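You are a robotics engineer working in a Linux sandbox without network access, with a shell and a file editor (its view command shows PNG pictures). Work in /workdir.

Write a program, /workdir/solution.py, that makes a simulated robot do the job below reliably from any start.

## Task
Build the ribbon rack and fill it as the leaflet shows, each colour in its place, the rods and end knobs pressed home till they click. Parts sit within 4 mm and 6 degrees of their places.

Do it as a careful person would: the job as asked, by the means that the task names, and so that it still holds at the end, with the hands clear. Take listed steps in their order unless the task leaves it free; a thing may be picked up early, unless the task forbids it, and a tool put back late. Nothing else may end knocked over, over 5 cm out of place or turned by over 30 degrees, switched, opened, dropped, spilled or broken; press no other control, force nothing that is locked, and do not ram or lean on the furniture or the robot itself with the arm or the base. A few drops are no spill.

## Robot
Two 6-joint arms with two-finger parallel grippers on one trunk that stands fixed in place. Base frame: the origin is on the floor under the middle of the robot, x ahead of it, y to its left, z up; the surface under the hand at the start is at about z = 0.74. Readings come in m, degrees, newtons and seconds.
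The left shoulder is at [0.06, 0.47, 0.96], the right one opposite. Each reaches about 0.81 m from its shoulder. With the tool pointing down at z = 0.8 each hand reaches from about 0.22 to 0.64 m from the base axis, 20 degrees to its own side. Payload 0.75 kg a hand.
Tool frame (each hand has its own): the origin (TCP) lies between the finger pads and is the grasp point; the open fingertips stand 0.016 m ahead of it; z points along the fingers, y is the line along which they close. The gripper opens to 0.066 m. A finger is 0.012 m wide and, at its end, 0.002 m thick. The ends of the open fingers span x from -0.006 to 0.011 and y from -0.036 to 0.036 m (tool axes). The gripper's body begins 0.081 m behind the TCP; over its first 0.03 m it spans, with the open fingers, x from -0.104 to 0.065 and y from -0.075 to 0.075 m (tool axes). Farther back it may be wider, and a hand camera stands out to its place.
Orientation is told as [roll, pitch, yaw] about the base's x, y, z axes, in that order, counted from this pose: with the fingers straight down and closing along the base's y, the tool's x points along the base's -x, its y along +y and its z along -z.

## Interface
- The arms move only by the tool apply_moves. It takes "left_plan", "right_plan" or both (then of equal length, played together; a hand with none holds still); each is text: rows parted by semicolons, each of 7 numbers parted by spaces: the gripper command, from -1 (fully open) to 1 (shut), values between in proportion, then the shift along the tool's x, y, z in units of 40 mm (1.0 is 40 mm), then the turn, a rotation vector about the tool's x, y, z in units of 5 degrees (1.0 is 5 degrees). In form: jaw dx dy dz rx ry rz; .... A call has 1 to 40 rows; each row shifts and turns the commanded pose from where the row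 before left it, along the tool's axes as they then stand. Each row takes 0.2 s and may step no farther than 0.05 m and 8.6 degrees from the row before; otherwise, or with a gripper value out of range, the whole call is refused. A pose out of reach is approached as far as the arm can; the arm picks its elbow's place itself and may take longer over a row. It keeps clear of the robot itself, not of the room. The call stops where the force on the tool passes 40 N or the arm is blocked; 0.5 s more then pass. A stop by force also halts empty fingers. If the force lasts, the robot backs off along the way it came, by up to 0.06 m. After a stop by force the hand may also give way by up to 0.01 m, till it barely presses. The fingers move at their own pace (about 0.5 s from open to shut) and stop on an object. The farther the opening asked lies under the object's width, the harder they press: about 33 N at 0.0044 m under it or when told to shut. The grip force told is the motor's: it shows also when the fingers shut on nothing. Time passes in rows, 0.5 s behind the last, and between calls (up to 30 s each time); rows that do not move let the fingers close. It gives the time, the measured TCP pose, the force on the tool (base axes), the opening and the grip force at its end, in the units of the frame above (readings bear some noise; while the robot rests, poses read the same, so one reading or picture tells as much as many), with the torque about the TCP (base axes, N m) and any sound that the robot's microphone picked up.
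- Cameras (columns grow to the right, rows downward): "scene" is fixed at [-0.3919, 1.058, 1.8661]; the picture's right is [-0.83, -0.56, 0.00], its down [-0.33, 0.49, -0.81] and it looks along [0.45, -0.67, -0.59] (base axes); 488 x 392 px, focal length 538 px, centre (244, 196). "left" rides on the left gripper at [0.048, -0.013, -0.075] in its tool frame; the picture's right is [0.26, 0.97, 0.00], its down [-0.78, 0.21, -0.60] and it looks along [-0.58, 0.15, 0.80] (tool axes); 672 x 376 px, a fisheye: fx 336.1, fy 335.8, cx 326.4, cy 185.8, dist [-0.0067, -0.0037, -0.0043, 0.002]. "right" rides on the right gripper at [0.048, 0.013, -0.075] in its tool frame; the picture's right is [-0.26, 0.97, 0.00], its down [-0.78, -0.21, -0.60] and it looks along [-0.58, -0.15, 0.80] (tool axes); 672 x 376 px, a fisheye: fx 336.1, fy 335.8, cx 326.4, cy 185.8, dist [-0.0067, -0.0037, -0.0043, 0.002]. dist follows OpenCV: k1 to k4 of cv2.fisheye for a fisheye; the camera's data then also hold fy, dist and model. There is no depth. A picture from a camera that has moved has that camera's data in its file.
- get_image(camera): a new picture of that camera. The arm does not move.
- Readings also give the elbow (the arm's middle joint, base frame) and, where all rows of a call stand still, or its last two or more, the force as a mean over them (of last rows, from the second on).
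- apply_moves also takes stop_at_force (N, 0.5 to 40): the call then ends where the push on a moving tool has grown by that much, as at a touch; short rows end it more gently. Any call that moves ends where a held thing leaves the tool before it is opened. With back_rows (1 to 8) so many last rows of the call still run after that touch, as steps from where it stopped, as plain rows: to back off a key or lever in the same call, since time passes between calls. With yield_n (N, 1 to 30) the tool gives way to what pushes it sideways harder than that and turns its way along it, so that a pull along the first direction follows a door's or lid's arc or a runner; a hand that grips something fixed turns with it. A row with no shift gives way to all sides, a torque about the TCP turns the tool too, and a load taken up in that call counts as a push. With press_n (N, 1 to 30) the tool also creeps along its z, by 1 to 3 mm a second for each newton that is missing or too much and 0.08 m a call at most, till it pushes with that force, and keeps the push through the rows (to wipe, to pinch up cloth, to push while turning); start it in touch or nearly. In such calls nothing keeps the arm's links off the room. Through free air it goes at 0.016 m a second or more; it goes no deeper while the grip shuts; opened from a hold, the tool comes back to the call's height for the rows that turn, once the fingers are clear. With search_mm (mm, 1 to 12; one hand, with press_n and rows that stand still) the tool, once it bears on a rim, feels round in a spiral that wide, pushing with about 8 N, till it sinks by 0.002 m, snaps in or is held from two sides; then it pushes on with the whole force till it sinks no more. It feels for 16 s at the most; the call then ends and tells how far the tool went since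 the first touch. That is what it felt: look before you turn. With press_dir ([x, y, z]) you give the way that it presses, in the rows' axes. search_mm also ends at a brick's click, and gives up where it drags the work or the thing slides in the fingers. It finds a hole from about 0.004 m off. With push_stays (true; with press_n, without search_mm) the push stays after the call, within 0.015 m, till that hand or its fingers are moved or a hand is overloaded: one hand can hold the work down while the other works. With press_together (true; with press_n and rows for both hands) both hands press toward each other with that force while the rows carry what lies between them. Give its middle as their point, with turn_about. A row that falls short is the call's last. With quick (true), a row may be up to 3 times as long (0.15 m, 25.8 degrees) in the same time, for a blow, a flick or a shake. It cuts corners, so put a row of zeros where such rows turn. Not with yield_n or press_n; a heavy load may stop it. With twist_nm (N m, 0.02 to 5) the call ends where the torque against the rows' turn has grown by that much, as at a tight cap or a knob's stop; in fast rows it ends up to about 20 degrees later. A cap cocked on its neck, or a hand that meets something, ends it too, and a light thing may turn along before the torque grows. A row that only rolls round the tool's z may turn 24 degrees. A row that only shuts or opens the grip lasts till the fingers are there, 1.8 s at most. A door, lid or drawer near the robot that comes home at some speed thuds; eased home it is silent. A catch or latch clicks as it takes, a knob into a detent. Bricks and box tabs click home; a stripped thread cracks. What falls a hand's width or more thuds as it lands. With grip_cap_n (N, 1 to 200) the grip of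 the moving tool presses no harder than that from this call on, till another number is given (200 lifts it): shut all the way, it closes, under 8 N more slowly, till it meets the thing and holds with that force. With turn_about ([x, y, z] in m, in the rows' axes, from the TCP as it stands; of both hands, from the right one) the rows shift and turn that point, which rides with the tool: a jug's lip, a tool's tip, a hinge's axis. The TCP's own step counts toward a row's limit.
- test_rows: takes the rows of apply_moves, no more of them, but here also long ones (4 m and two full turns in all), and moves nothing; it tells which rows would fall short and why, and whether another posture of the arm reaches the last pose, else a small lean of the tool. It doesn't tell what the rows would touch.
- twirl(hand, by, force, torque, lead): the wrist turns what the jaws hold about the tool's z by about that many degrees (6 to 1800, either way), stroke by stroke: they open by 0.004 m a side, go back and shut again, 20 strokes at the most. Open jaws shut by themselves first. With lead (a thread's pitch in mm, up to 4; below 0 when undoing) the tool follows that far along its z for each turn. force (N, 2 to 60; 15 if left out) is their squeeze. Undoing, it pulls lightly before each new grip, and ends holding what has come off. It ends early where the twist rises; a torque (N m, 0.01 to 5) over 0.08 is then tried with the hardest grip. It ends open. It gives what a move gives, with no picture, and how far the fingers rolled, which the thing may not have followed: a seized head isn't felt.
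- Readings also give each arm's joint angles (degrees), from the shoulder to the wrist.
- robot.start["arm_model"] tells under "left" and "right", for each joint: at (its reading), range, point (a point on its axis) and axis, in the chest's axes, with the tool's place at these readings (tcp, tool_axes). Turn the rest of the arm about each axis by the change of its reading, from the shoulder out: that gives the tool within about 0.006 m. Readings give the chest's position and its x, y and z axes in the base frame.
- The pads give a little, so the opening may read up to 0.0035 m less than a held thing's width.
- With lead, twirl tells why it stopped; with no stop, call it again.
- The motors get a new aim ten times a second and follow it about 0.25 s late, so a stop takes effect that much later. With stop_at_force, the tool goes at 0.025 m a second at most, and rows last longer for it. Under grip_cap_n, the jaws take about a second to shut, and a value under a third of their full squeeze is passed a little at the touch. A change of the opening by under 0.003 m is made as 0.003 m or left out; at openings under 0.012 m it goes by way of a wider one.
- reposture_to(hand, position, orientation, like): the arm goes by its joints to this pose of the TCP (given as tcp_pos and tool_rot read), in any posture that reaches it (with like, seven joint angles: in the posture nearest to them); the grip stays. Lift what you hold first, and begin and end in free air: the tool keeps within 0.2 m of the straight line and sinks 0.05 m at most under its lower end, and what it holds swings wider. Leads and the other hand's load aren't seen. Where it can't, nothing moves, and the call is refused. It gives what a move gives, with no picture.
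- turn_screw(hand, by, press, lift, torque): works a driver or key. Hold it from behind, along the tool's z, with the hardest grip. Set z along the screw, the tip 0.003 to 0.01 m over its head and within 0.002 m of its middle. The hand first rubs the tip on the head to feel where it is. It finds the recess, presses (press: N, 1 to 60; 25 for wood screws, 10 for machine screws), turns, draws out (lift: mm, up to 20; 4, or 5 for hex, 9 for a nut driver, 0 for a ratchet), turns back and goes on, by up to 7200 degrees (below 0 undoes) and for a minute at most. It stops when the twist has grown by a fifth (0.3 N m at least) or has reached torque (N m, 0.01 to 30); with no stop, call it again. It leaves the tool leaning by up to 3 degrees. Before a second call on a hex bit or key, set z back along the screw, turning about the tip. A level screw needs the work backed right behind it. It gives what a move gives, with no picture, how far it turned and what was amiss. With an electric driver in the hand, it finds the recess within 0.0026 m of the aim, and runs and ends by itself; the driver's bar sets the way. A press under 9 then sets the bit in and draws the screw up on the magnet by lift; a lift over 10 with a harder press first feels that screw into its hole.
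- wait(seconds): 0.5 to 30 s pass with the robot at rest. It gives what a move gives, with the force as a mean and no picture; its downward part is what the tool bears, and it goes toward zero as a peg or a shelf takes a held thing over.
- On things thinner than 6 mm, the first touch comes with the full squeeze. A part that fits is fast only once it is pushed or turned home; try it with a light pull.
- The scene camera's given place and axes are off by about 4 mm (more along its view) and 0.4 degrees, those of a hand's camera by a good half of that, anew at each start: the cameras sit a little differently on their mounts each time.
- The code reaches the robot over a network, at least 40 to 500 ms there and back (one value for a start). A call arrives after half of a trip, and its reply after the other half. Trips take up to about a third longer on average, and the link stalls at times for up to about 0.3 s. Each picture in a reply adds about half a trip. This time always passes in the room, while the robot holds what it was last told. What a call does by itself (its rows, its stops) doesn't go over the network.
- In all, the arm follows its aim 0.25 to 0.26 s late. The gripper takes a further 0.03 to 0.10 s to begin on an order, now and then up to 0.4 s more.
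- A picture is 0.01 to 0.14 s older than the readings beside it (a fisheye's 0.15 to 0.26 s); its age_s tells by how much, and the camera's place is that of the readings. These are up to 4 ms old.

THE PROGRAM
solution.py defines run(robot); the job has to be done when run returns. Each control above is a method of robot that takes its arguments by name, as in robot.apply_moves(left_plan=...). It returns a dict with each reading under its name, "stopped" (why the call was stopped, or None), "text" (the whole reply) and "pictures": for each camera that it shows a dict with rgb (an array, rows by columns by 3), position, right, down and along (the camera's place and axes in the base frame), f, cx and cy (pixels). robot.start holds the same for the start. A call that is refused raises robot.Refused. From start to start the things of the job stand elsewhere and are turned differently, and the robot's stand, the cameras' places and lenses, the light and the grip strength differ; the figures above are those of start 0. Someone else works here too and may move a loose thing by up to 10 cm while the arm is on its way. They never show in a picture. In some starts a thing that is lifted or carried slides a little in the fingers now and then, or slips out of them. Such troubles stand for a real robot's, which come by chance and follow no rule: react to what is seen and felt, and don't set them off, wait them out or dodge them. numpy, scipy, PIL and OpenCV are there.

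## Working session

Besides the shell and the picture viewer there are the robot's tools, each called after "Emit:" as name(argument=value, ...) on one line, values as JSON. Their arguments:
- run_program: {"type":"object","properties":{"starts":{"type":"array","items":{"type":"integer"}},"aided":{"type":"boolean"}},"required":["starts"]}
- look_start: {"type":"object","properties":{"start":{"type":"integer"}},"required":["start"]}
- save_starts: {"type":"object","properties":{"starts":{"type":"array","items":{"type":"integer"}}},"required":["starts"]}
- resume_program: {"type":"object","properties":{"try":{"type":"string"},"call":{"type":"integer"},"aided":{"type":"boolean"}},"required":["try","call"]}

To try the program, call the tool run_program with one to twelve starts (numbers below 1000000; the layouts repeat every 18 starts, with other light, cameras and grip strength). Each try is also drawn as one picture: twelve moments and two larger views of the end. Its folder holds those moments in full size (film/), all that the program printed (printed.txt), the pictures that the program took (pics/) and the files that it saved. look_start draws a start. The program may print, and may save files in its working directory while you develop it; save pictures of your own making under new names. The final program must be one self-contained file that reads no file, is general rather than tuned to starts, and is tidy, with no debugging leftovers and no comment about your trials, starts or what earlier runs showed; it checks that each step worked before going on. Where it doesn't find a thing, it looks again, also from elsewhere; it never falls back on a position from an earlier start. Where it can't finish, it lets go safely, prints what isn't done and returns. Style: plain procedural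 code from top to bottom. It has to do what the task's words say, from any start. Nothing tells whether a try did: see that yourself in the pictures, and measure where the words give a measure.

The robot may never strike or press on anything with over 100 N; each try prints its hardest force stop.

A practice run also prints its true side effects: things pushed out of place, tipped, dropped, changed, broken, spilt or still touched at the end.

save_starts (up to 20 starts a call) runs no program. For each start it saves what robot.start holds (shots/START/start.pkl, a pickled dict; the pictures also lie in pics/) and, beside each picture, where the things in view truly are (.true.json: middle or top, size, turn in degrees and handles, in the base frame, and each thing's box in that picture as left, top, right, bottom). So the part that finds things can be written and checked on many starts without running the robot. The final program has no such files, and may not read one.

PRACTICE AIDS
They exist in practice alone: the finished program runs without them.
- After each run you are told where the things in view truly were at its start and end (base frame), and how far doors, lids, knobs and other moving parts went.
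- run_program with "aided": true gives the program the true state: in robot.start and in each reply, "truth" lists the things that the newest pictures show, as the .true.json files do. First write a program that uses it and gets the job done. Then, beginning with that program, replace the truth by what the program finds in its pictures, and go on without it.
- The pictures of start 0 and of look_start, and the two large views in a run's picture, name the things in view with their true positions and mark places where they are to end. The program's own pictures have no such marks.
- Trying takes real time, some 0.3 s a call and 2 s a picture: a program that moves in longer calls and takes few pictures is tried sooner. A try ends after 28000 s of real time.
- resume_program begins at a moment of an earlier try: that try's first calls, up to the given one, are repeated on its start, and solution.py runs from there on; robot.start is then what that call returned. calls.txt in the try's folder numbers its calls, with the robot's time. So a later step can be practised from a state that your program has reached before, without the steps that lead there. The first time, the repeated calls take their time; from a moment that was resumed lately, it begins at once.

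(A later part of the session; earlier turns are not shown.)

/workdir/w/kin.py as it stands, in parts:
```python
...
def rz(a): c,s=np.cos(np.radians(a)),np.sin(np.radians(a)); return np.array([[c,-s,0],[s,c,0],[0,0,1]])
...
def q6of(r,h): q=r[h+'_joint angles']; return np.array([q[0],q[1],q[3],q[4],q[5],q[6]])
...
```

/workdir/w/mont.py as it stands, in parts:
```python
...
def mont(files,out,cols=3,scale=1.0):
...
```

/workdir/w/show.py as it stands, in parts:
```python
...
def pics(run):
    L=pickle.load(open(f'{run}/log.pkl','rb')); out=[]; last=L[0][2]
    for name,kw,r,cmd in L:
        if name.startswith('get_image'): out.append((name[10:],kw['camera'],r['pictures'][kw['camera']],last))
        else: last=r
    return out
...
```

View /workdir/w/a.png

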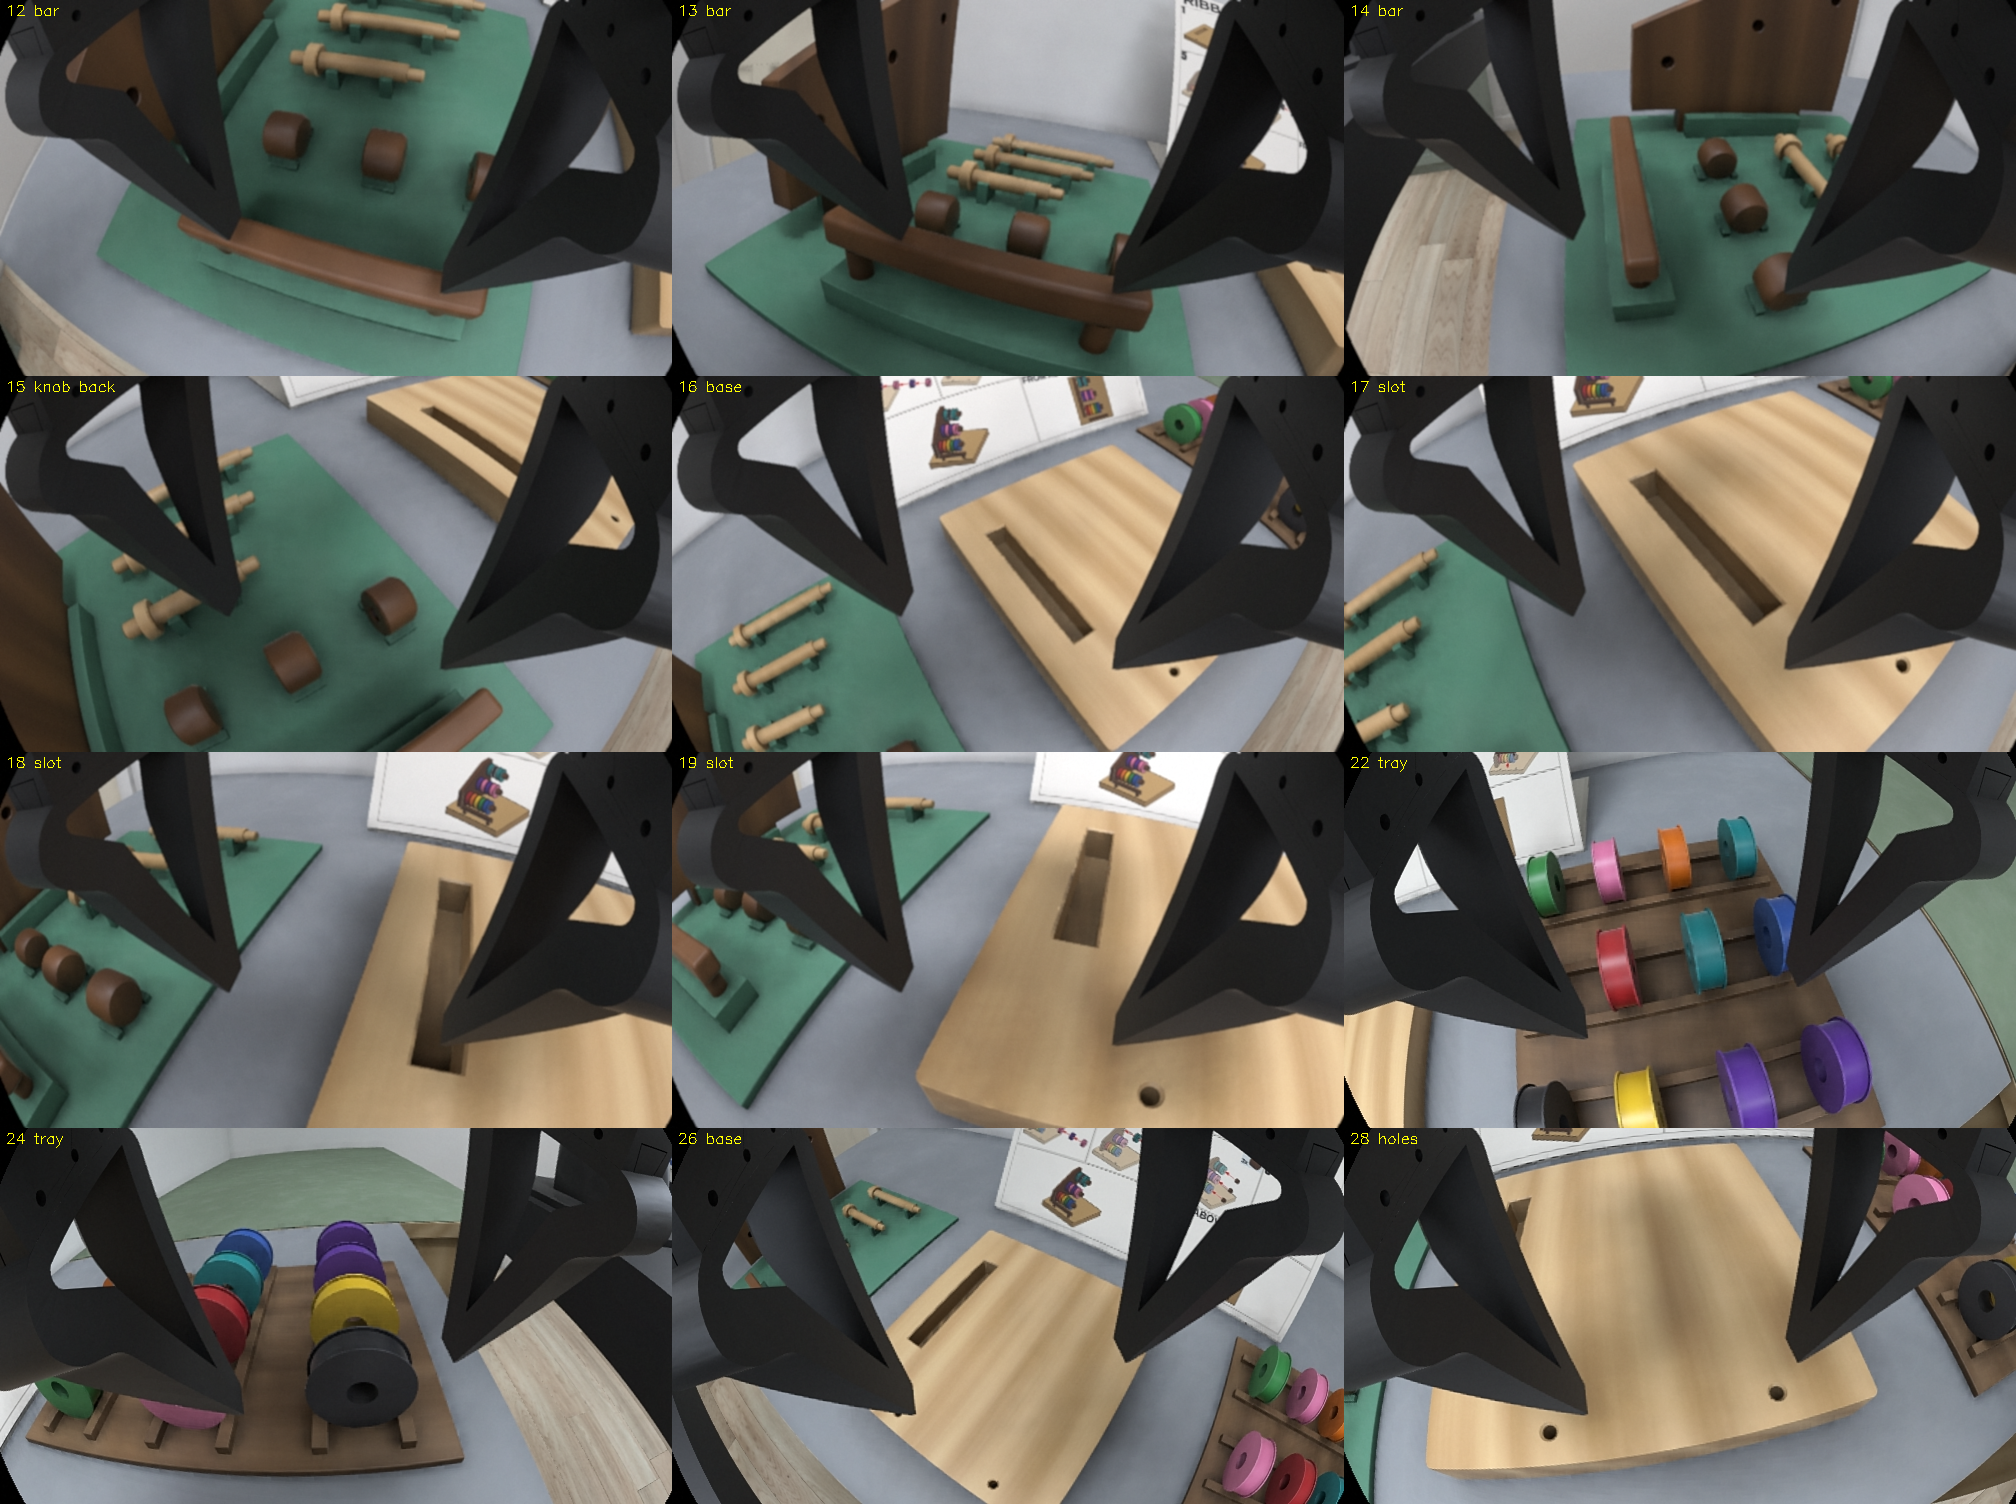

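```bash
cd /workdir; cat > w/vis0.py <<'E'
import numpy as np, cv2
from scipy.spatial.transform import Rotation as Rot
def T_(R=None,p=(0,0,0)):
    T=np.eye(4); T[:3,3]=p
    if R is not None: T[:3,:3]=R
    return T
def inv(T): return T_(T[:3,:3].T,-T[:3,:3].T@T[:3,3])
def ap(T,P): return np.asarray(P)@T[:3,:3].T+T[:3,3]
def expm(x): return T_(Rot.from_rotvec(x[3:6]).as_matrix(),x[:3])
def logm(T): return np.r_[T[:3,3],Rot.from_matrix(T[:3,:3]).as_rotvec()]
def campose(p):
    M=np.array([p['right'],p['down'],p['along']]).T; U,_,V=np.linalg.svd(M)
    return T_(U@V,p['position'])
def proj(p,P):
    P=np.asarray(P,float); x,y,z=P[...,0],P[...,1],P[...,2]
    if 'dist' not in p: return np.stack([p['cx']+p['f']*x/z,p['cy']+p['f']*y/z],-1)
    r=np.hypot(x,y)+1e-12; t=np.arctan2(r,z); k=p['dist']; t2=t*t
    s=t*(1+t2*(k[0]+t2*(k[1]+t2*(k[2]+t2*k[3]))))/r
    return np.stack([p['cx']+p['f']*s*x,p['cy']+p['fy']*s*y],-1)
def ray(p,uv):
    uv=np.asarray(uv,float); x=(uv[...,0]-p['cx'])/p['f']; y=(uv[...,1]-p['cy'])/p.get('fy',p['f'])
    if 'dist' not in p:
        d=np.stack([x,y,np.ones_like(x)],-1); return d/np.linalg.norm(d,axis=-1,keepdims=True)
    td=np.hypot(x,y)+1e-12; t=td.copy(); k=p['dist']
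    for _ in range(5): t2=t*t; t=td/(1+t2*(k[0]+t2*(k[1]+t2*(k[2]+t2*k[3]))))
    return np.stack([np.sin(t)*x/td,np.sin(t)*y/td,np.cos(t)],-1)
def zoom(img,box,sc,out='/workdir/w/a.png',gain=1.0):
    x0,y0,x1,y1=box; im=cv2.resize(np.clip(img[y0:y1,x0:x1,::-1].astype(float)*gain,0,255).astype(np.uint8),None,fx=sc,fy=sc,interpolation=cv2.INTER_CUBIC)
    for x in range((x0+19)//20*20,x1,20): cv2.line(im,(int((x-x0+.5)*sc),0),(int((x-x0+.5)*sc),8),(0,255,255)); cv2.putText(im,str(x),(int((x-x0)*sc)-10,20),0,0.4,(0,255,255))
    for y in range((y0+19)//20*20,y1,20): cv2.line(im,(0,int((y-y0+.5)*sc)),(8,int((y-y0+.5)*sc)),(0,255,255)); cv2.putText(im,str(y),(10,int((y-y0)*sc)+5),0,0.4,(0,255,255))
    if out: cv2.imwrite(out,im)
    return im
E
python3 - <<'E'
import sys; sys.path.insert(0,'/workdir/w')
from vis0 import *; from kin import *; from show import pics
from scipy.optimize import least_squares
np.set_printoptions(precision=4,suppress=True,linewidth=150)
P=pics('/workdir/runs/004_start7')
# pixel in rotated montage tile -> raw pixel
def px(tile,x,y,ox,oy): return np.array([671-(x-ox),375-(y-oy)],float)
def hit(i,uv,n,d):
    p=P[i][2]; T=campose(p); r=T[:3,:3]@ray(p,uv); o=T[:3,3]; n=np.array(n,float)
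    return o+r*(d-o@n)/(r@n)
Tm=T_(rz(-3),[0.447,0.315,0.74]); Tb=T_(rz(-2),[0.439,-0.089,0.768])
n=Tm[:3,1]; d=Tm[:3,3]@n-0.009
print('upright from pic 2')
for nm,x,y in [('top back',1776,68),('top knee',1720,71),('h3',1743,101),('h2',1664,140),('h1',1594,177),('bot back',1755,178),('ten',1719,184)]:
    print(nm,ap(inv(Tm),hit(2,px(2,x,y,1344,0),n,d)))
print('pic 4')
for nm,x,y in [('top front',928,498),('top knee',1140,439),('h3',1161,487),('h2',1051,512),('h1',953,537),('bot front',921,577),('ten',960,588),('ten2',1106,628)]:
    print(nm,ap(inv(Tm),hit(4,px(4,x,y,672,376),n,d)))
print('pic1 mat')
for nm,x,y,z in [('L0',994,162,.762),('L1',1109,189,.762),('M0',976,204,.762),('M1',1081,232,.762),('S0',956,254,.762),('S1',1047,277,.762),('k',957,319,.76),('k',1015,338,.76),('k',1076,354,.76)]:
    print(nm,ap(inv(Tm),hit(1,px(1,x,y,672,0),[0,0,1],z)))
print('mat corners',[ap(inv(Tm),hit(i,px(i,x,y,ox,oy),[0,0,1],.746)) for i,x,y,ox,oy in [(2,1857,346,1344,0),(2,1779,163,1344,0),(0,199,341,0,0),(3,90,731,0,376)]])
print('base 17')
for nm,x,y in [('c',1573,464),('c',1793,391),('s',1631,482),('s',1657,469),('s',1755,624),('s',1784,603),('h',1902,666)]:
    print(nm,ap(inv(Tb),hit(17,px(17,x,y,1344,376),[0,0,1],.768)))
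print('base 28')
for nm,x,y in [('c',1427,1467),('c',1877,1392),('h',1549,1432),('h',1777,1393),('c',1743,1144)]:
    print(nm,ap(inv(Tb),hit(28,px(17,x,y,1344,1128),[0,0,1],.768)))
E
```

```text
upright from pic 2
top back [ 0.0968 -0.009   0.1623]
top knee [ 0.0459 -0.009   0.1637]
h3 [ 0.0701 -0.009   0.1281]
h2 [-0.004  -0.009   0.0925]
h1 [-0.0788 -0.009   0.0566]
bot back [ 0.1015 -0.009   0.0064]
ten [ 0.0564 -0.009   0.0069]
pic 4
top front [-0.1026 -0.009   0.0896]
top knee [ 0.0491 -0.009   0.1595]
h3 [ 0.0698 -0.009   0.1301]
h2 [-0.0032 -0.009   0.096 ]
h1 [-0.0771 -0.009   0.0618]
bot front [-0.1047 -0.009   0.0199]
ten [-0.0669 -0.009   0.0194]
ten2 [ 0.0562 -0.009   0.0161]
pic1 mat
L0 [ 0.112  -0.0606  0.022 ]
L1 [ 0.1156 -0.1842  0.022 ]
M0 [ 0.0607 -0.0596  0.022 ]
M1 [ 0.0619 -0.1665  0.022 ]
S0 [ 0.0061 -0.0593  0.022 ]
S1 [ 0.0106 -0.147   0.022 ]
k [-0.0516 -0.0813  0.02  ]
k [-0.0512 -0.1361  0.02  ]
k [-0.0504 -0.1919  0.02  ]
mat corners [array([ 0.1411, -0.2297,  0.006 ]), array([0.1403, 0.0078, 0.006 ]), array([-0.1563,  0.0191,  0.006 ]), array([-0.1546, -0.2244,  0.006 ])]
base 17
c [0.1122 0.1104 0.    ]
c [ 0.1214 -0.1172  0.    ]
s [0.0687 0.0856 0.    ]
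s [0.0712 0.0655 0.    ]
s [-0.0484  0.0837  0.    ]
s [-0.0477  0.0653  0.    ]
h [-0.1089  0.0388  0.    ]
base 28
c [-0.1157  0.113   0.    ]
c [-0.1194 -0.1022  0.    ]
h [-0.1031  0.0451  0.    ]
h [-0.1054 -0.0538  0.    ]
c [ 0.139  -0.1247  0.    ]
```

```bash
cd /workdir; cat > w/ba.py <<'E'
import sys,pickle; sys.path.insert(0,'/workdir/w')
from vis0 import *; from kin import *; from show import pics; from mont import mont
from scipy.ndimage import map_coordinates
np.set_printoptions(precision=4,suppress=True,linewidth=170)
G0=dict(bx=120,by=110,bh=28,s0=-46,s1=76,sy0=66,sy1=85,hx=-104,hy0=-55,hy1=45,hr=4.2,
 ux=100,ut=9,uz0=22,uz1=170,uzf=95,ukx=50,tx=60,h1x=-74,h1z=66,h2x=-2,h2z=100,h3x=70,h3z=135,uhr=4.8,
 mx0=-155,mx1=142,my0=-225,my1=20,
 rz=22,rLx=119,rMx=65,rSx=12,rLy=-52,rMy=-52,rSy=-52,rL=124,rM=106,rS=88,pl=9,cl=9,el=11,pr=4.8,er=4.8,rr=7,cr=11,
 kx=-48,ky0=-75,ky1=-130,ky2=-185,kz=20,kr=12,kl=20,
 gx=-112,gy=-119,gz=48,gl=64,gw=7,gh=14,glr=5.5,gly=50,
 fx=55,fy0=-20,fz=18,wx=12,wy=62,wz=18,
 tx0=-135,tx1=135,ty0=-115,ty1=115,tz=6,sr=28,sw=9,shr=8,sz=34,spx=98,spy=56,
 Bx=439,By=-89,Ba=-2,Tx=436.5,Ty=-414,Ta=-1)
def prism(poly,axis,lo,hi,skip=()):
    return ('p',np.array(poly,float)/1000,axis,lo/1000,hi/1000,skip)
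def box(x0,x1,y0,y1,z0,z1,skip=()): return prism([(x0,y0),(x1,y0),(x1,y1),(x0,y1)],2,z0,z1,skip)
def cyl(c,axis,lo,hi,r,rims=(0,1)): 
    a=np.eye(3)[axis]; return ('c',np.array(c,float)/1000+a*lo/1000,a,(hi-lo)/1000,r/1000,rims)
def ring(c,n,r): return ('r',np.array(c,float)/1000,np.array(n,float),r/1000)
def line(a,b,n1,n2): return ('l',np.array(a,float)/1000,np.array(b,float)/1000,np.array(n1,float),np.array(n2,float))
def model(g):
    g=type('G',(),g); O=[]
    Tm=T_(rz(-3),[0.447,0.315,0.74]); Tb=T_(rz(g.Ba),[g.Bx/1000,g.By/1000,0.768]); Tt=T_(rz(g.Ta),[g.Tx/1000,g.Ty/1000,0.74])
    Z=[0,0,1]
    O.append((Tb,[box(-g.bx,g.bx,-g.by,g.by,-g.bh,0),line([g.s0,g.sy0,0],[g.s1,g.sy0,0],Z,[0,1,0]),line([g.s0,g.sy1,0],[g.s1,g.sy1,0],Z,[0,-1,0]),
      line([g.s0,g.sy0,0],[g.s0,g.sy1,0],Z,[1,0,0]),line([g.s1,g.sy0,0],[g.s1,g.sy1,0],Z,[-1,0,0]),ring([g.hx,g.hy0,0],Z,g.hr),ring([g.hx,g.hy1,0],Z,g.hr)]))
    O.append((Tm,[prism([(-g.ux,g.uz0),(g.ux,g.uz0),(g.ux,g.uz1),(g.ukx,g.uz1),(-g.ux,g.uzf)],1,-g.ut,g.ut),box(-g.tx,g.tx,-g.ut,g.ut,6,g.uz0,'h')]+
      [ring([x,-g.ut,z],[0,-1,0],g.uhr) for x,z in((g.h1x,g.h1z),(g.h2x,g.h2z),(g.h3x,g.h3z))]))
    O.append((Tm,[box(g.mx0,g.mx1,g.my0,g.my1,0,6,'vb'),box(-g.fx,g.fx,g.fy0,-9.5,6,g.fz,'all'),box(g.gx-g.wx,g.gx+g.wx,g.gy-g.wy,g.gy+g.wy,6,g.wz,'all')]))
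    for x,y,L in((g.rLx,g.rLy,g.rL),(g.rMx,g.rMy,g.rM),(g.rSx,g.rSy,g.rS)):
        c=[x,y,g.rz]
        O.append((Tm,[cyl(c,1,-g.pl,0,g.pr,(1,)),cyl(c,1,-g.pl-g.cl,-g.pl,g.cr),cyl(c,1,-L+g.el,-g.pl-g.cl,g.rr,(0,)),cyl(c,1,-L,-L+g.el,g.er,(0,))]))
    for y in(g.ky0,g.ky1,g.ky2): O.append((Tm,[cyl([g.kx,y,g.kz],1,-g.kl/2,g.kl/2,g.kr)]))
    O.append((Tm,[box(g.gx-g.gw,g.gx+g.gw,g.gy-g.gl,g.gy+g.gl,g.gz-g.gh,g.gz,'crease')]+[cyl([g.gx,g.gy+s*g.gly,0],2,g.wz,g.gz-g.gh,g.glr,()) for s in(-1,1)]))
    O.append((Tt,[box(g.tx0,g.tx1,g.ty0,g.ty1,0,g.tz,'vb')]))
    for i in(-1,0,1):
        for j in(-1.5,-.5,.5,1.5):
            c=[i*g.spx,j*g.spy,g.sz]
            O.append((Tt,[cyl(c,1,-g.sw,g.sw,g.sr),ring([c[0],c[1]+g.sw,c[2]],[0,1,0],g.shr),ring([c[0],c[1]-g.sw,c[2]],[0,-1,0],g.shr)]))
    return O
def lift(poly,axis,h):
    return np.insert(poly,axis,h,axis=1)
def planes(s):
    _,poly,axis,lo,hi,_=s; e=np.roll(poly,-1,0)-poly; n=np.stack([e[:,1],-e[:,0]],1); n/=np.linalg.norm(n,axis=1)[:,None]
    N=lift(n,axis,0); a=np.eye(3)[axis]
    return np.vstack([N,-a,a]),np.r_[(n*poly).sum(1),-lo,hi]
def perp(a):
    u=np.cross(a,[0.3,0.5,0.81]); u/=np.linalg.norm(u); return u,np.cross(a,u)
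def samples(O,eye):
    out=[]
    for T,S in O:
        e=ap(inv(T),eye); L=[]
        def seg(a,b,n1,n2,k=14,ok=True,cre=True):
            t=np.linspace(0.08,0.92,k)[:,None]; P=a+(b-a)*t; f1=(e-P)@n1>0; f2=(e-P)@n2>0
            L.append((P,np.tile((b-a)/np.linalg.norm(b-a),(k,1)),((f1|f2) if cre else (f1^f2))&ok))
        def circ(c,a,r,k=24):
            u,v=perp(a); t=np.arange(k)[:,None]*2*np.pi/k; d=u*np.cos(t)+v*np.sin(t); return c+r*d,np.cross(a,d),d
        for s in S:
            if s[0]=='p':
                N,D=planes(s); A=lift(s[1],s[2],s[3]); B=lift(s[1],s[2],s[4]); m=len(A); sk=s[5]
                if sk=='all': continue
                cre=sk!='crease'
                for i in range(m):
                    j=(i+1)%m; k=30 if np.linalg.norm(A[i]-A[j])>0.1 else 8
                    if sk not in('h','vb'): seg(A[i],A[j],N[i],N[-2],k,cre=cre)
                    if sk!='h': seg(B[i],B[j],N[i],N[-1],k,cre=cre)
                    if sk!='vb': seg(A[j],B[j],N[i],N[j],5,cre=cre)
            elif s[0]=='l': seg(*s[1:],k=25 if np.linalg.norm(s[1]-s[2])>0.05 else 6)
            elif s[0]=='r':
                P,t,d=circ(s[1],s[2],s[3],16); w=e-s[1]; L.append((P,t,np.full(len(P),w@s[2]>0.35*np.linalg.norm(w))))
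            else:
                _,c,a,l,r,rims=s
                for k in rims:
                    P,t,d=circ(c+a*l*k,a,r); f1=((e-P)@a)*(2*k-1)>0; f2=((e-P)*d).sum(1)>0; L.append((P,t,f1|f2))
                w=e-c; w-=a*(w@a); D=np.linalg.norm(w); w/=D; v=np.cross(a,w); cs=r/D
                for sg in(-1,1):
                    d=w*cs+sg*v*np.sqrt(1-cs*cs); k=16 if l>0.04 else 4
                    L.append((c+r*d+a*l*np.linspace(.15,.85,k)[:,None],np.tile(a,(k,1)),np.ones(k,bool)))
        P,t,ok=[np.concatenate(x) for x in zip(*L)]
        out.append((ap(T,P),t@T[:3,:3].T,ok))
    return [np.concatenate(x) for x in zip(*out)]
def hidden(O,eye,P):
    hid=np.zeros(len(P),bool)
    for T,S in O:
        e=ap(inv(T),eye); d=ap(inv(T),P)-e; n=np.linalg.norm(d,axis=1); d/=n[:,None]
        for s in S:
            if s[0]=='p':
                N,D=planes(s); D=D-0.0003
            elif s[0]=='c':
                _,c,a,l,r,_=s; u,v=perp(a); t=np.arange(24)[:,None]*np.pi/12; N=u*np.cos(t)+v*np.sin(t); D=np.r_[N@c+r*0.98-0.0002,-a@c-0.0003,a@c+l-0.0003]; N=np.vstack([N,-a,a])
            else: continue
            den=d@N.T; t=(D-N@e)/np.where(abs(den)<1e-9,1e-9,den)
            t0=np.where(den<0,t,-9).max(1); t1=np.where(den>=0,t,9).min(1)
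            hid|=(t0<t1)&(t0<n)&(t1>0)
    return hid
def fmask(cam):
    ims=np.array([cv2.imread(f'/workdir/shots/{s}/pics/000_{cam}.png').max(2) for s in range(18)])
    m=(np.median(ims,0)<75).astype(np.uint8); m=cv2.morphologyEx(m,cv2.MORPH_OPEN,np.ones((5,5)))
    return cv2.dilate(m,np.ones((25,25)))
FM={c:fmask(c) for c in('left','right')}
def view(O,p,cam,Tc):
    P,t,ok=samples(O,Tc[:3,3]); C=ap(inv(Tc),P); uv=proj(p,C); d=proj(p,ap(inv(Tc),P+t*1e-4))-uv; ln=np.linalg.norm(d,axis=1); n=np.stack([-d[:,1],d[:,0]],1)/ln[:,None]
    ok=ok&(C[:,2]>0)&(uv>4).all(1)&(uv<[667,371]).all(1)
    i=np.where(ok)[0]; i=i[FM[cam][uv[i,1].astype(int),uv[i,0].astype(int)]==0]; i=i[~hidden(O,Tc[:3,3],P[i])]
    return i,P[i],uv[i],n[i]
def feat(p): return cv2.GaussianBlur(np.sqrt(p['rgb'].astype(np.float32)+10),(0,0),0.7)
def search(F,uv,n,w):
    s=np.arange(-w-1,w+1.01,0.5); X=uv[:,None,:]+s[None,:,None]*n[:,None,:]; t=np.stack([n[:,1],-n[:,0]],1)[:,None,:]
    pr=sum(cv2.remap(F,(X+k*t).astype(np.float32),None,cv2.INTER_CUBIC,borderMode=cv2.BORDER_REPLICATE) for k in(-1,0,1))/3
    g=np.linalg.norm(pr[:,2:]-pr[:,:-2],axis=2); s=s[1:-1]
    pk=(g[:,1:-1]>g[:,:-2])&(g[:,1:-1]>=g[:,2:]); sc=np.where(pk,np.minimum(g[:,1:-1],1.0)*np.exp(-0.5*(s[1:-1]/(0.6*w))**2),0); k=sc.argmax(1)+1; r=np.arange(len(k))
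    a,b,c=g[r,k-1],g[r,k],g[r,k+1]; off=s[k]+0.25*(a-c)/np.minimum(a-2*b+c,-1e-6)
    return off,(sc.max(1)>0)&(b>0.15)
def coarse(F,uv,n,p):
    gx=cv2.Sobel(F,-1,1,0,scale=1/8);gy=cv2.Sobel(F,-1,0,1,scale=1/8); K=8; maps=[]
    for k in range(K):
        a=k*np.pi/K; m=np.linalg.norm(gx*np.cos(a)+gy*np.sin(a),axis=2)-0.8*np.linalg.norm(-gx*np.sin(a)+gy*np.cos(a),axis=2)
        maps.append(cv2.GaussianBlur(cv2.dilate(np.clip(m,0,0.4),np.ones((3,3))),(0,0),2))
    maps=np.array(maps); b=np.round(np.arctan2(n[:,1],n[:,0])/np.pi*K).astype(int)%K; d=ray(p,uv)
    g=np.radians(np.array(np.meshgrid(np.arange(-6,6.1,.5),np.arange(-6,6.1,.5),np.arange(-5,5.1,1))).reshape(3,-1).T); R=Rot.from_rotvec(g).as_matrix()
    k=np.random.default_rng(0).permutation(len(d))[:300]
    U=proj(p,np.einsum('nj,gjk->gnk',d[k],R)).round().astype(int); sc=maps[b[k],U[...,1].clip(0,375),U[...,0].clip(0,671)].mean(1)
    return R[sc.argmax()]
def draw(p,uv,m=None,sc=2):
    im=cv2.resize(np.ascontiguousarray(p['rgb'][:,:,::-1]),None,fx=sc,fy=sc,interpolation=cv2.INTER_CUBIC)
    for u in uv: cv2.circle(im,tuple(((u+.5)*sc*8-4).astype(int)),9,(0,0,255),-1,cv2.LINE_AA,3)
    return cv2.rotate(im,cv2.ROTATE_180)
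if __name__=='__main__':
    PP=pics('/workdir/runs/004_start7')[:29]; g=dict(G0); O=model(g)
    Fs=[feat(x[2]) for x in PP]; Tc=[campose(x[2]) for x in PP]
    for j,x in enumerate(PP):
        i,P,uv,n=view(O,x[2],x[1],Tc[j]); Tc[j]=Tc[j]@T_(coarse(Fs[j],uv,n,x[2]))
    fixed='bx by bh ux ut tz sz sr spx spy rz'.split(); keys=[k for k in g if k not in fixed]
    for it,w in enumerate([10,10,8,8,6,6,5,4,4,3,3,2.5,2,2]):
        O=model(g); Os=[]
        for k in keys: g2=dict(g); g2[k]+=0.05; Os.append(model(g2))
        N=len(keys)+6*len(PP); H=np.zeros((N,N)); b=np.zeros(N); rs=[]
        for j,x in enumerate(PP):
            p=x[2]; i,P,uv,n=view(O,p,x[1],Tc[j]); off,ok=search(Fs[j],uv,n,w); i,P,uv,n,off=i[ok],P[ok],uv[ok],n[ok],off[ok]
            J=np.zeros((len(i),N)); C=ap(inv(Tc[j]),P)
            if it>=2:
              for a,O2 in enumerate(Os): J[:,a]=((proj(p,ap(inv(Tc[j]),samples(O2,Tc[j][:3,3])[0][i]))-uv)*n).sum(1)/0.05
            for a in range(6): d=np.zeros(6); d[a]=1e-5; J[:,len(keys)+6*j+a]=((proj(p,ap(inv(expm(d)),C))-uv)*n).sum(1)/1e-5
            W=1/(1+(off/(0.25*w))**2); H+=J.T@(J*W[:,None]); b+=J.T@(W*off); rs.append(np.median(abs(off)))
        H+=np.diag(np.r_[np.full(len(keys),0.05),np.tile([1e4]*3+[1e2]*3,len(PP))]); dx=np.linalg.solve(H,b)
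        for a,k in enumerate(keys): g[k]+=dx[a]
        for j in range(len(PP)): Tc[j]=Tc[j]@expm(dx[len(keys)+6*j:][:6])
        print(it,np.round(np.mean(rs),3),flush=True)
    print(np.round(rs,2)); print({k:round(float(v),1) for k,v in g.items()})
    pickle.dump((g,Tc),open('/workdir/w/ba7.pkl','wb'))
    for j,x in enumerate(PP):
        E=Tc[j]@inv(campose(x[2])); tcp=np.array(x[3][x[1]+'_tcp_pos'])
        print(j,x[1],x[0],'dTCP mm',((ap(E,tcp)-tcp)*1000).round(1),'rot',np.degrees(logm(E)[3:]).round(1),q6of(x[3],x[1]))
E
time python3 w/ba.py
```

```text
0 1.792
1 1.453
2 1.259
3 0.777
4 0.604
5 0.501
6 0.441
7 0.402
8 0.393
9 0.376
10 0.366
11 0.354
12 0.34
13 0.328
[0.31 0.28 0.3  0.32 0.34 0.32 0.28 0.45 0.43 0.29 0.26 0.37 0.38 0.36 0.43 0.44 0.3  0.41 0.39 0.29 0.33 0.34 0.32 0.32 0.24 0.32 0.22 0.24 0.19]
{'bx': 120.0, 'by': 110.0, 'bh': 28.0, 's0': -45.6, 's1': 74.1, 'sy0': 66.1, 'sy1': 84.2, 'hx': -105.2, 'hy0': -60.2, 'hy1': 40.4, 'hr': 3.1, 'ux': 100.0, 'ut': 9.0, 'uz0': 24.0, 'uz1': 169.7, 'uzf': 97.9, 'ukx': 50.9, 'tx': 59.9, 'h1x': -72.3, 'h1z': 70.7, 'h2x': 0.1, 'h2z': 105.6, 'h3x': 72.5, 'h3z': 140.5, 'uhr': 4.7, 'mx0': -150.9, 'mx1': 149.4, 'my0': -221.5, 'my1': 28.6, 'rz': 22.0, 'rLx': 119.8, 'rMx': 67.8, 'rSx': 15.5, 'rLy': -53.9, 'rMy': -53.7, 'rSy': -53.5, 'rL': 123.7, 'rM': 105.4, 'rS': 87.2, 'pl': 11.4, 'cl': 9.2, 'el': 10.3, 'pr': 4.9, 'er': 3.7, 'rr': 6.0, 'cr': 10.1, 'kx': -45.6, 'ky0': -75.2, 'ky1': -130.6, 'ky2': -185.5, 'kz': 19.4, 'kr': 12.4, 'kl': 18.4, 'gx': -112.7, 'gy': -121.0, 'gz': 47.3, 'gl': 63.4, 'gw': 6.6, 'gh': 11.3, 'glr': 5.6, 'gly': 50.3, 'fx': 55.0, 'fy0': -20.0, 'fz': 18.0, 'wx': 12.0, 'wy': 62.0, 'wz': 18.0, 'tx0': -130.7, 'tx1': 125.8, 'ty0': -119.9, 'ty1': 120.0, 'tz': 6.0, 'sr': 28.0, 'sw': 9.0, 'shr': 7.7, 'sz':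 34.0, 'spx': 98.0, 'spy': 56.0, 'Bx': 438.5, 'By': -90.8, 'Ba': -2.3, 'Tx': 436.2, 'Ty': -416.9, 'Ta': -1.2}
0 left mat high dTCP mm [ 4.4 -2.1  1.7] rot [ 1.9 -0.8  0.1] [45.   6.  95.   0.2 79.7 44.8]
1 left mat high2 dTCP mm [ 4.2 -2.5  0.7] rot [ 2.1 -0.5  0.1] [36.2 26.5 67.8  6.4 93.4 36.1]
2 left up1 dTCP mm [ 4.9 -0.4  1.1] rot [ 2.1 -0.5  0.3] [ 43.2  27.6  65.1   0.3  87.  103. ]
3 left up2 dTCP mm [4.2 1.4 3.7] rot [ 1.6 -0.7  0.4] [ 45.4  45.9  50.3 -13.3  97.4 135.2]
4 left up3 dTCP mm [4.  0.3 5.3] rot [ 1.5 -1.1  0.3] [ 47.9  58.9  41.5 -22.9 105.  136.7]
5 left up4 dTCP mm [3.3 0.2 5. ] rot [ 1.7 -1.   0.2] [ 41.3  58.9  39.5 -25.8 104.8 129.4]
6 left up5 dTCP mm [5.2 0.3 5.1] rot [ 1.5 -1.  -0.2] [ 48.3  42.9  74.1 -22.1  91.4 143. ]
7 left knob dTCP mm [4.1 0.5 0.5] rot [ 1.6 -0.4 -0.4] [ 43.4  33.1  88.7   0.2  59.2 103.4]
8 left knob dTCP mm [ 3.4 -2.9  0.3] rot [ 1.7 -0.6 -0.6] [41.6 33.  92.8  0.4 55.4 41.4]
9 left rods dTCP mm [ 3.5 -2.5 -0.1] rot [ 2.  -0.3 -0.4] [32.2 43.6 70.8  6.1 73.8 29.7]
10 left rods dTCP mm [ 4.  -3.  -0.3] rot [ 2.   0.1 -0.1] [29.5 53.8 51.3  5.5 83.4 28.2]
11 left rods dTCP mm [ 3.6 -4.9  1.7] rot [ 1.4 -0.6 -0.6] [ 35.4  40.1  85.5 -17.2  40.6  47.4]
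12 left bar dTCP mm [ 3.4 -1.5 -0.1] rot [ 1.6 -0.5 -0.7] [ 42.4  24.9 103.4   8.   59.7  38.2]
13 left bar dTCP mm [ 4.3 -5.4  3.4] rot [ 1.1 -0.9 -0.9] [ 61.4  17.3 127.3 -55.1  32.4 108.5]
14 left bar dTCP mm [ 4.9 -0.2  2.7] rot [ 1.4 -1.  -0.4] [ 58.3  32.1  91.  -14.6  64.3 125.2]
15 left knob back dTCP mm [ 1.1 -4.1  0.6] rot [ 1.7 -0.7 -0.6] [43.3 27.1 96.9  0.3 57.2 -6.7]
16 left base dTCP mm [ 1.9 -4.7 -0.1] rot [ 1.7 -1.2  0. ] [52.5 37.7 62.9  0.2 79.   2.6]
17 left slot dTCP mm [ 1.3 -4.7 -0.3] rot [ 1.7 -1.1 -0.1] [52.5 49.4 56.8  0.2 73.9  2.6]
18 left slot dTCP mm [ 3.9 -3.7  0. ] rot [ 1.6 -1.3 -0.2] [55.7 49.1 61.9 -9.  65.1 59.1]
19 left slot dTCP mm [ 4.3 -3.8  0.3] rot [ 1.6 -1.3 -0.2] [61.3 48.3 65.5 -9.6 63.3 65.5]
20 left base dTCP mm [ 3.9 -4.2  1.2] rot [ 1.6 -1.3  0.6] [61.4 40.5 41.5 -8.9 94.  60.8]
21 right tray dTCP mm [ 0.3 -0.8  1.9] rot [2.9 2.1 1.8] [  8.3  -3.3 106.    1.3  87.1   8.1]
22 right tray dTCP mm [-0.6 -2.4  0.1] rot [2.  1.8 0.9] [  9.5  -0.1 125.6   0.1  53.6   9.4]
23 right tray dTCP mm [-0.7 -4.5  0.3] rot [1.3 2.2 0.6] [ 23.8   4.2 130.3  -0.2  44.7  23.9]
24 right tray dTCP mm [-1.4 -8.8 -0. ] rot [0.1 3.5 0. ] [ 43.7  19.3 111.2 -19.1  62.  134.3]
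25 right base dTCP mm [ 1.5 -6.   0.1] rot [0.5 1.9 0.7] [ 38.7  12.7 121.9  14.5  27.1 -33.5]
26 right base dTCP mm [-0.8 -6.2  2.1] rot [0.8 3.2 1.6] [47.1 17.6 87.6 -0.7 74.6  2. ]
27 right base dTCP mm [ 0.4 -7.3  1.8] rot [0.7 3.2 2.2] [51.  24.  68.2 -0.7 88.1 51. ]
28 right holes dTCP mm [ 0.7 -7.4  2.7] rot [0.6 3.3 1. ] [53.8 31.3 91.3 -0.9 57.2 54.2]
real	4m32.413s
user	5m7.595s
sys	0m1.588s
```

```bash
cd /workdir; cat > w/ov.py <<'E'
import sys; sys.path.insert(0,'/workdir/w')
from ba import *
PP=pics('/workdir/runs/004_start7'); g,Tc=pickle.load(open('/workdir/w/ba7.pkl','rb')); O=model(g)
ims=[]
for j in map(int,sys.argv[1:]):
    x=PP[j]; i,P,uv,n=view(O,x[2],x[1],Tc[j]); ims.append(draw(x[2],uv,sc=3)[:,500:1500])
mont(ims,'/workdir/w/a.png',2,1)
E
python3 w/ov.py 9 13
```

```text
(no output)
```

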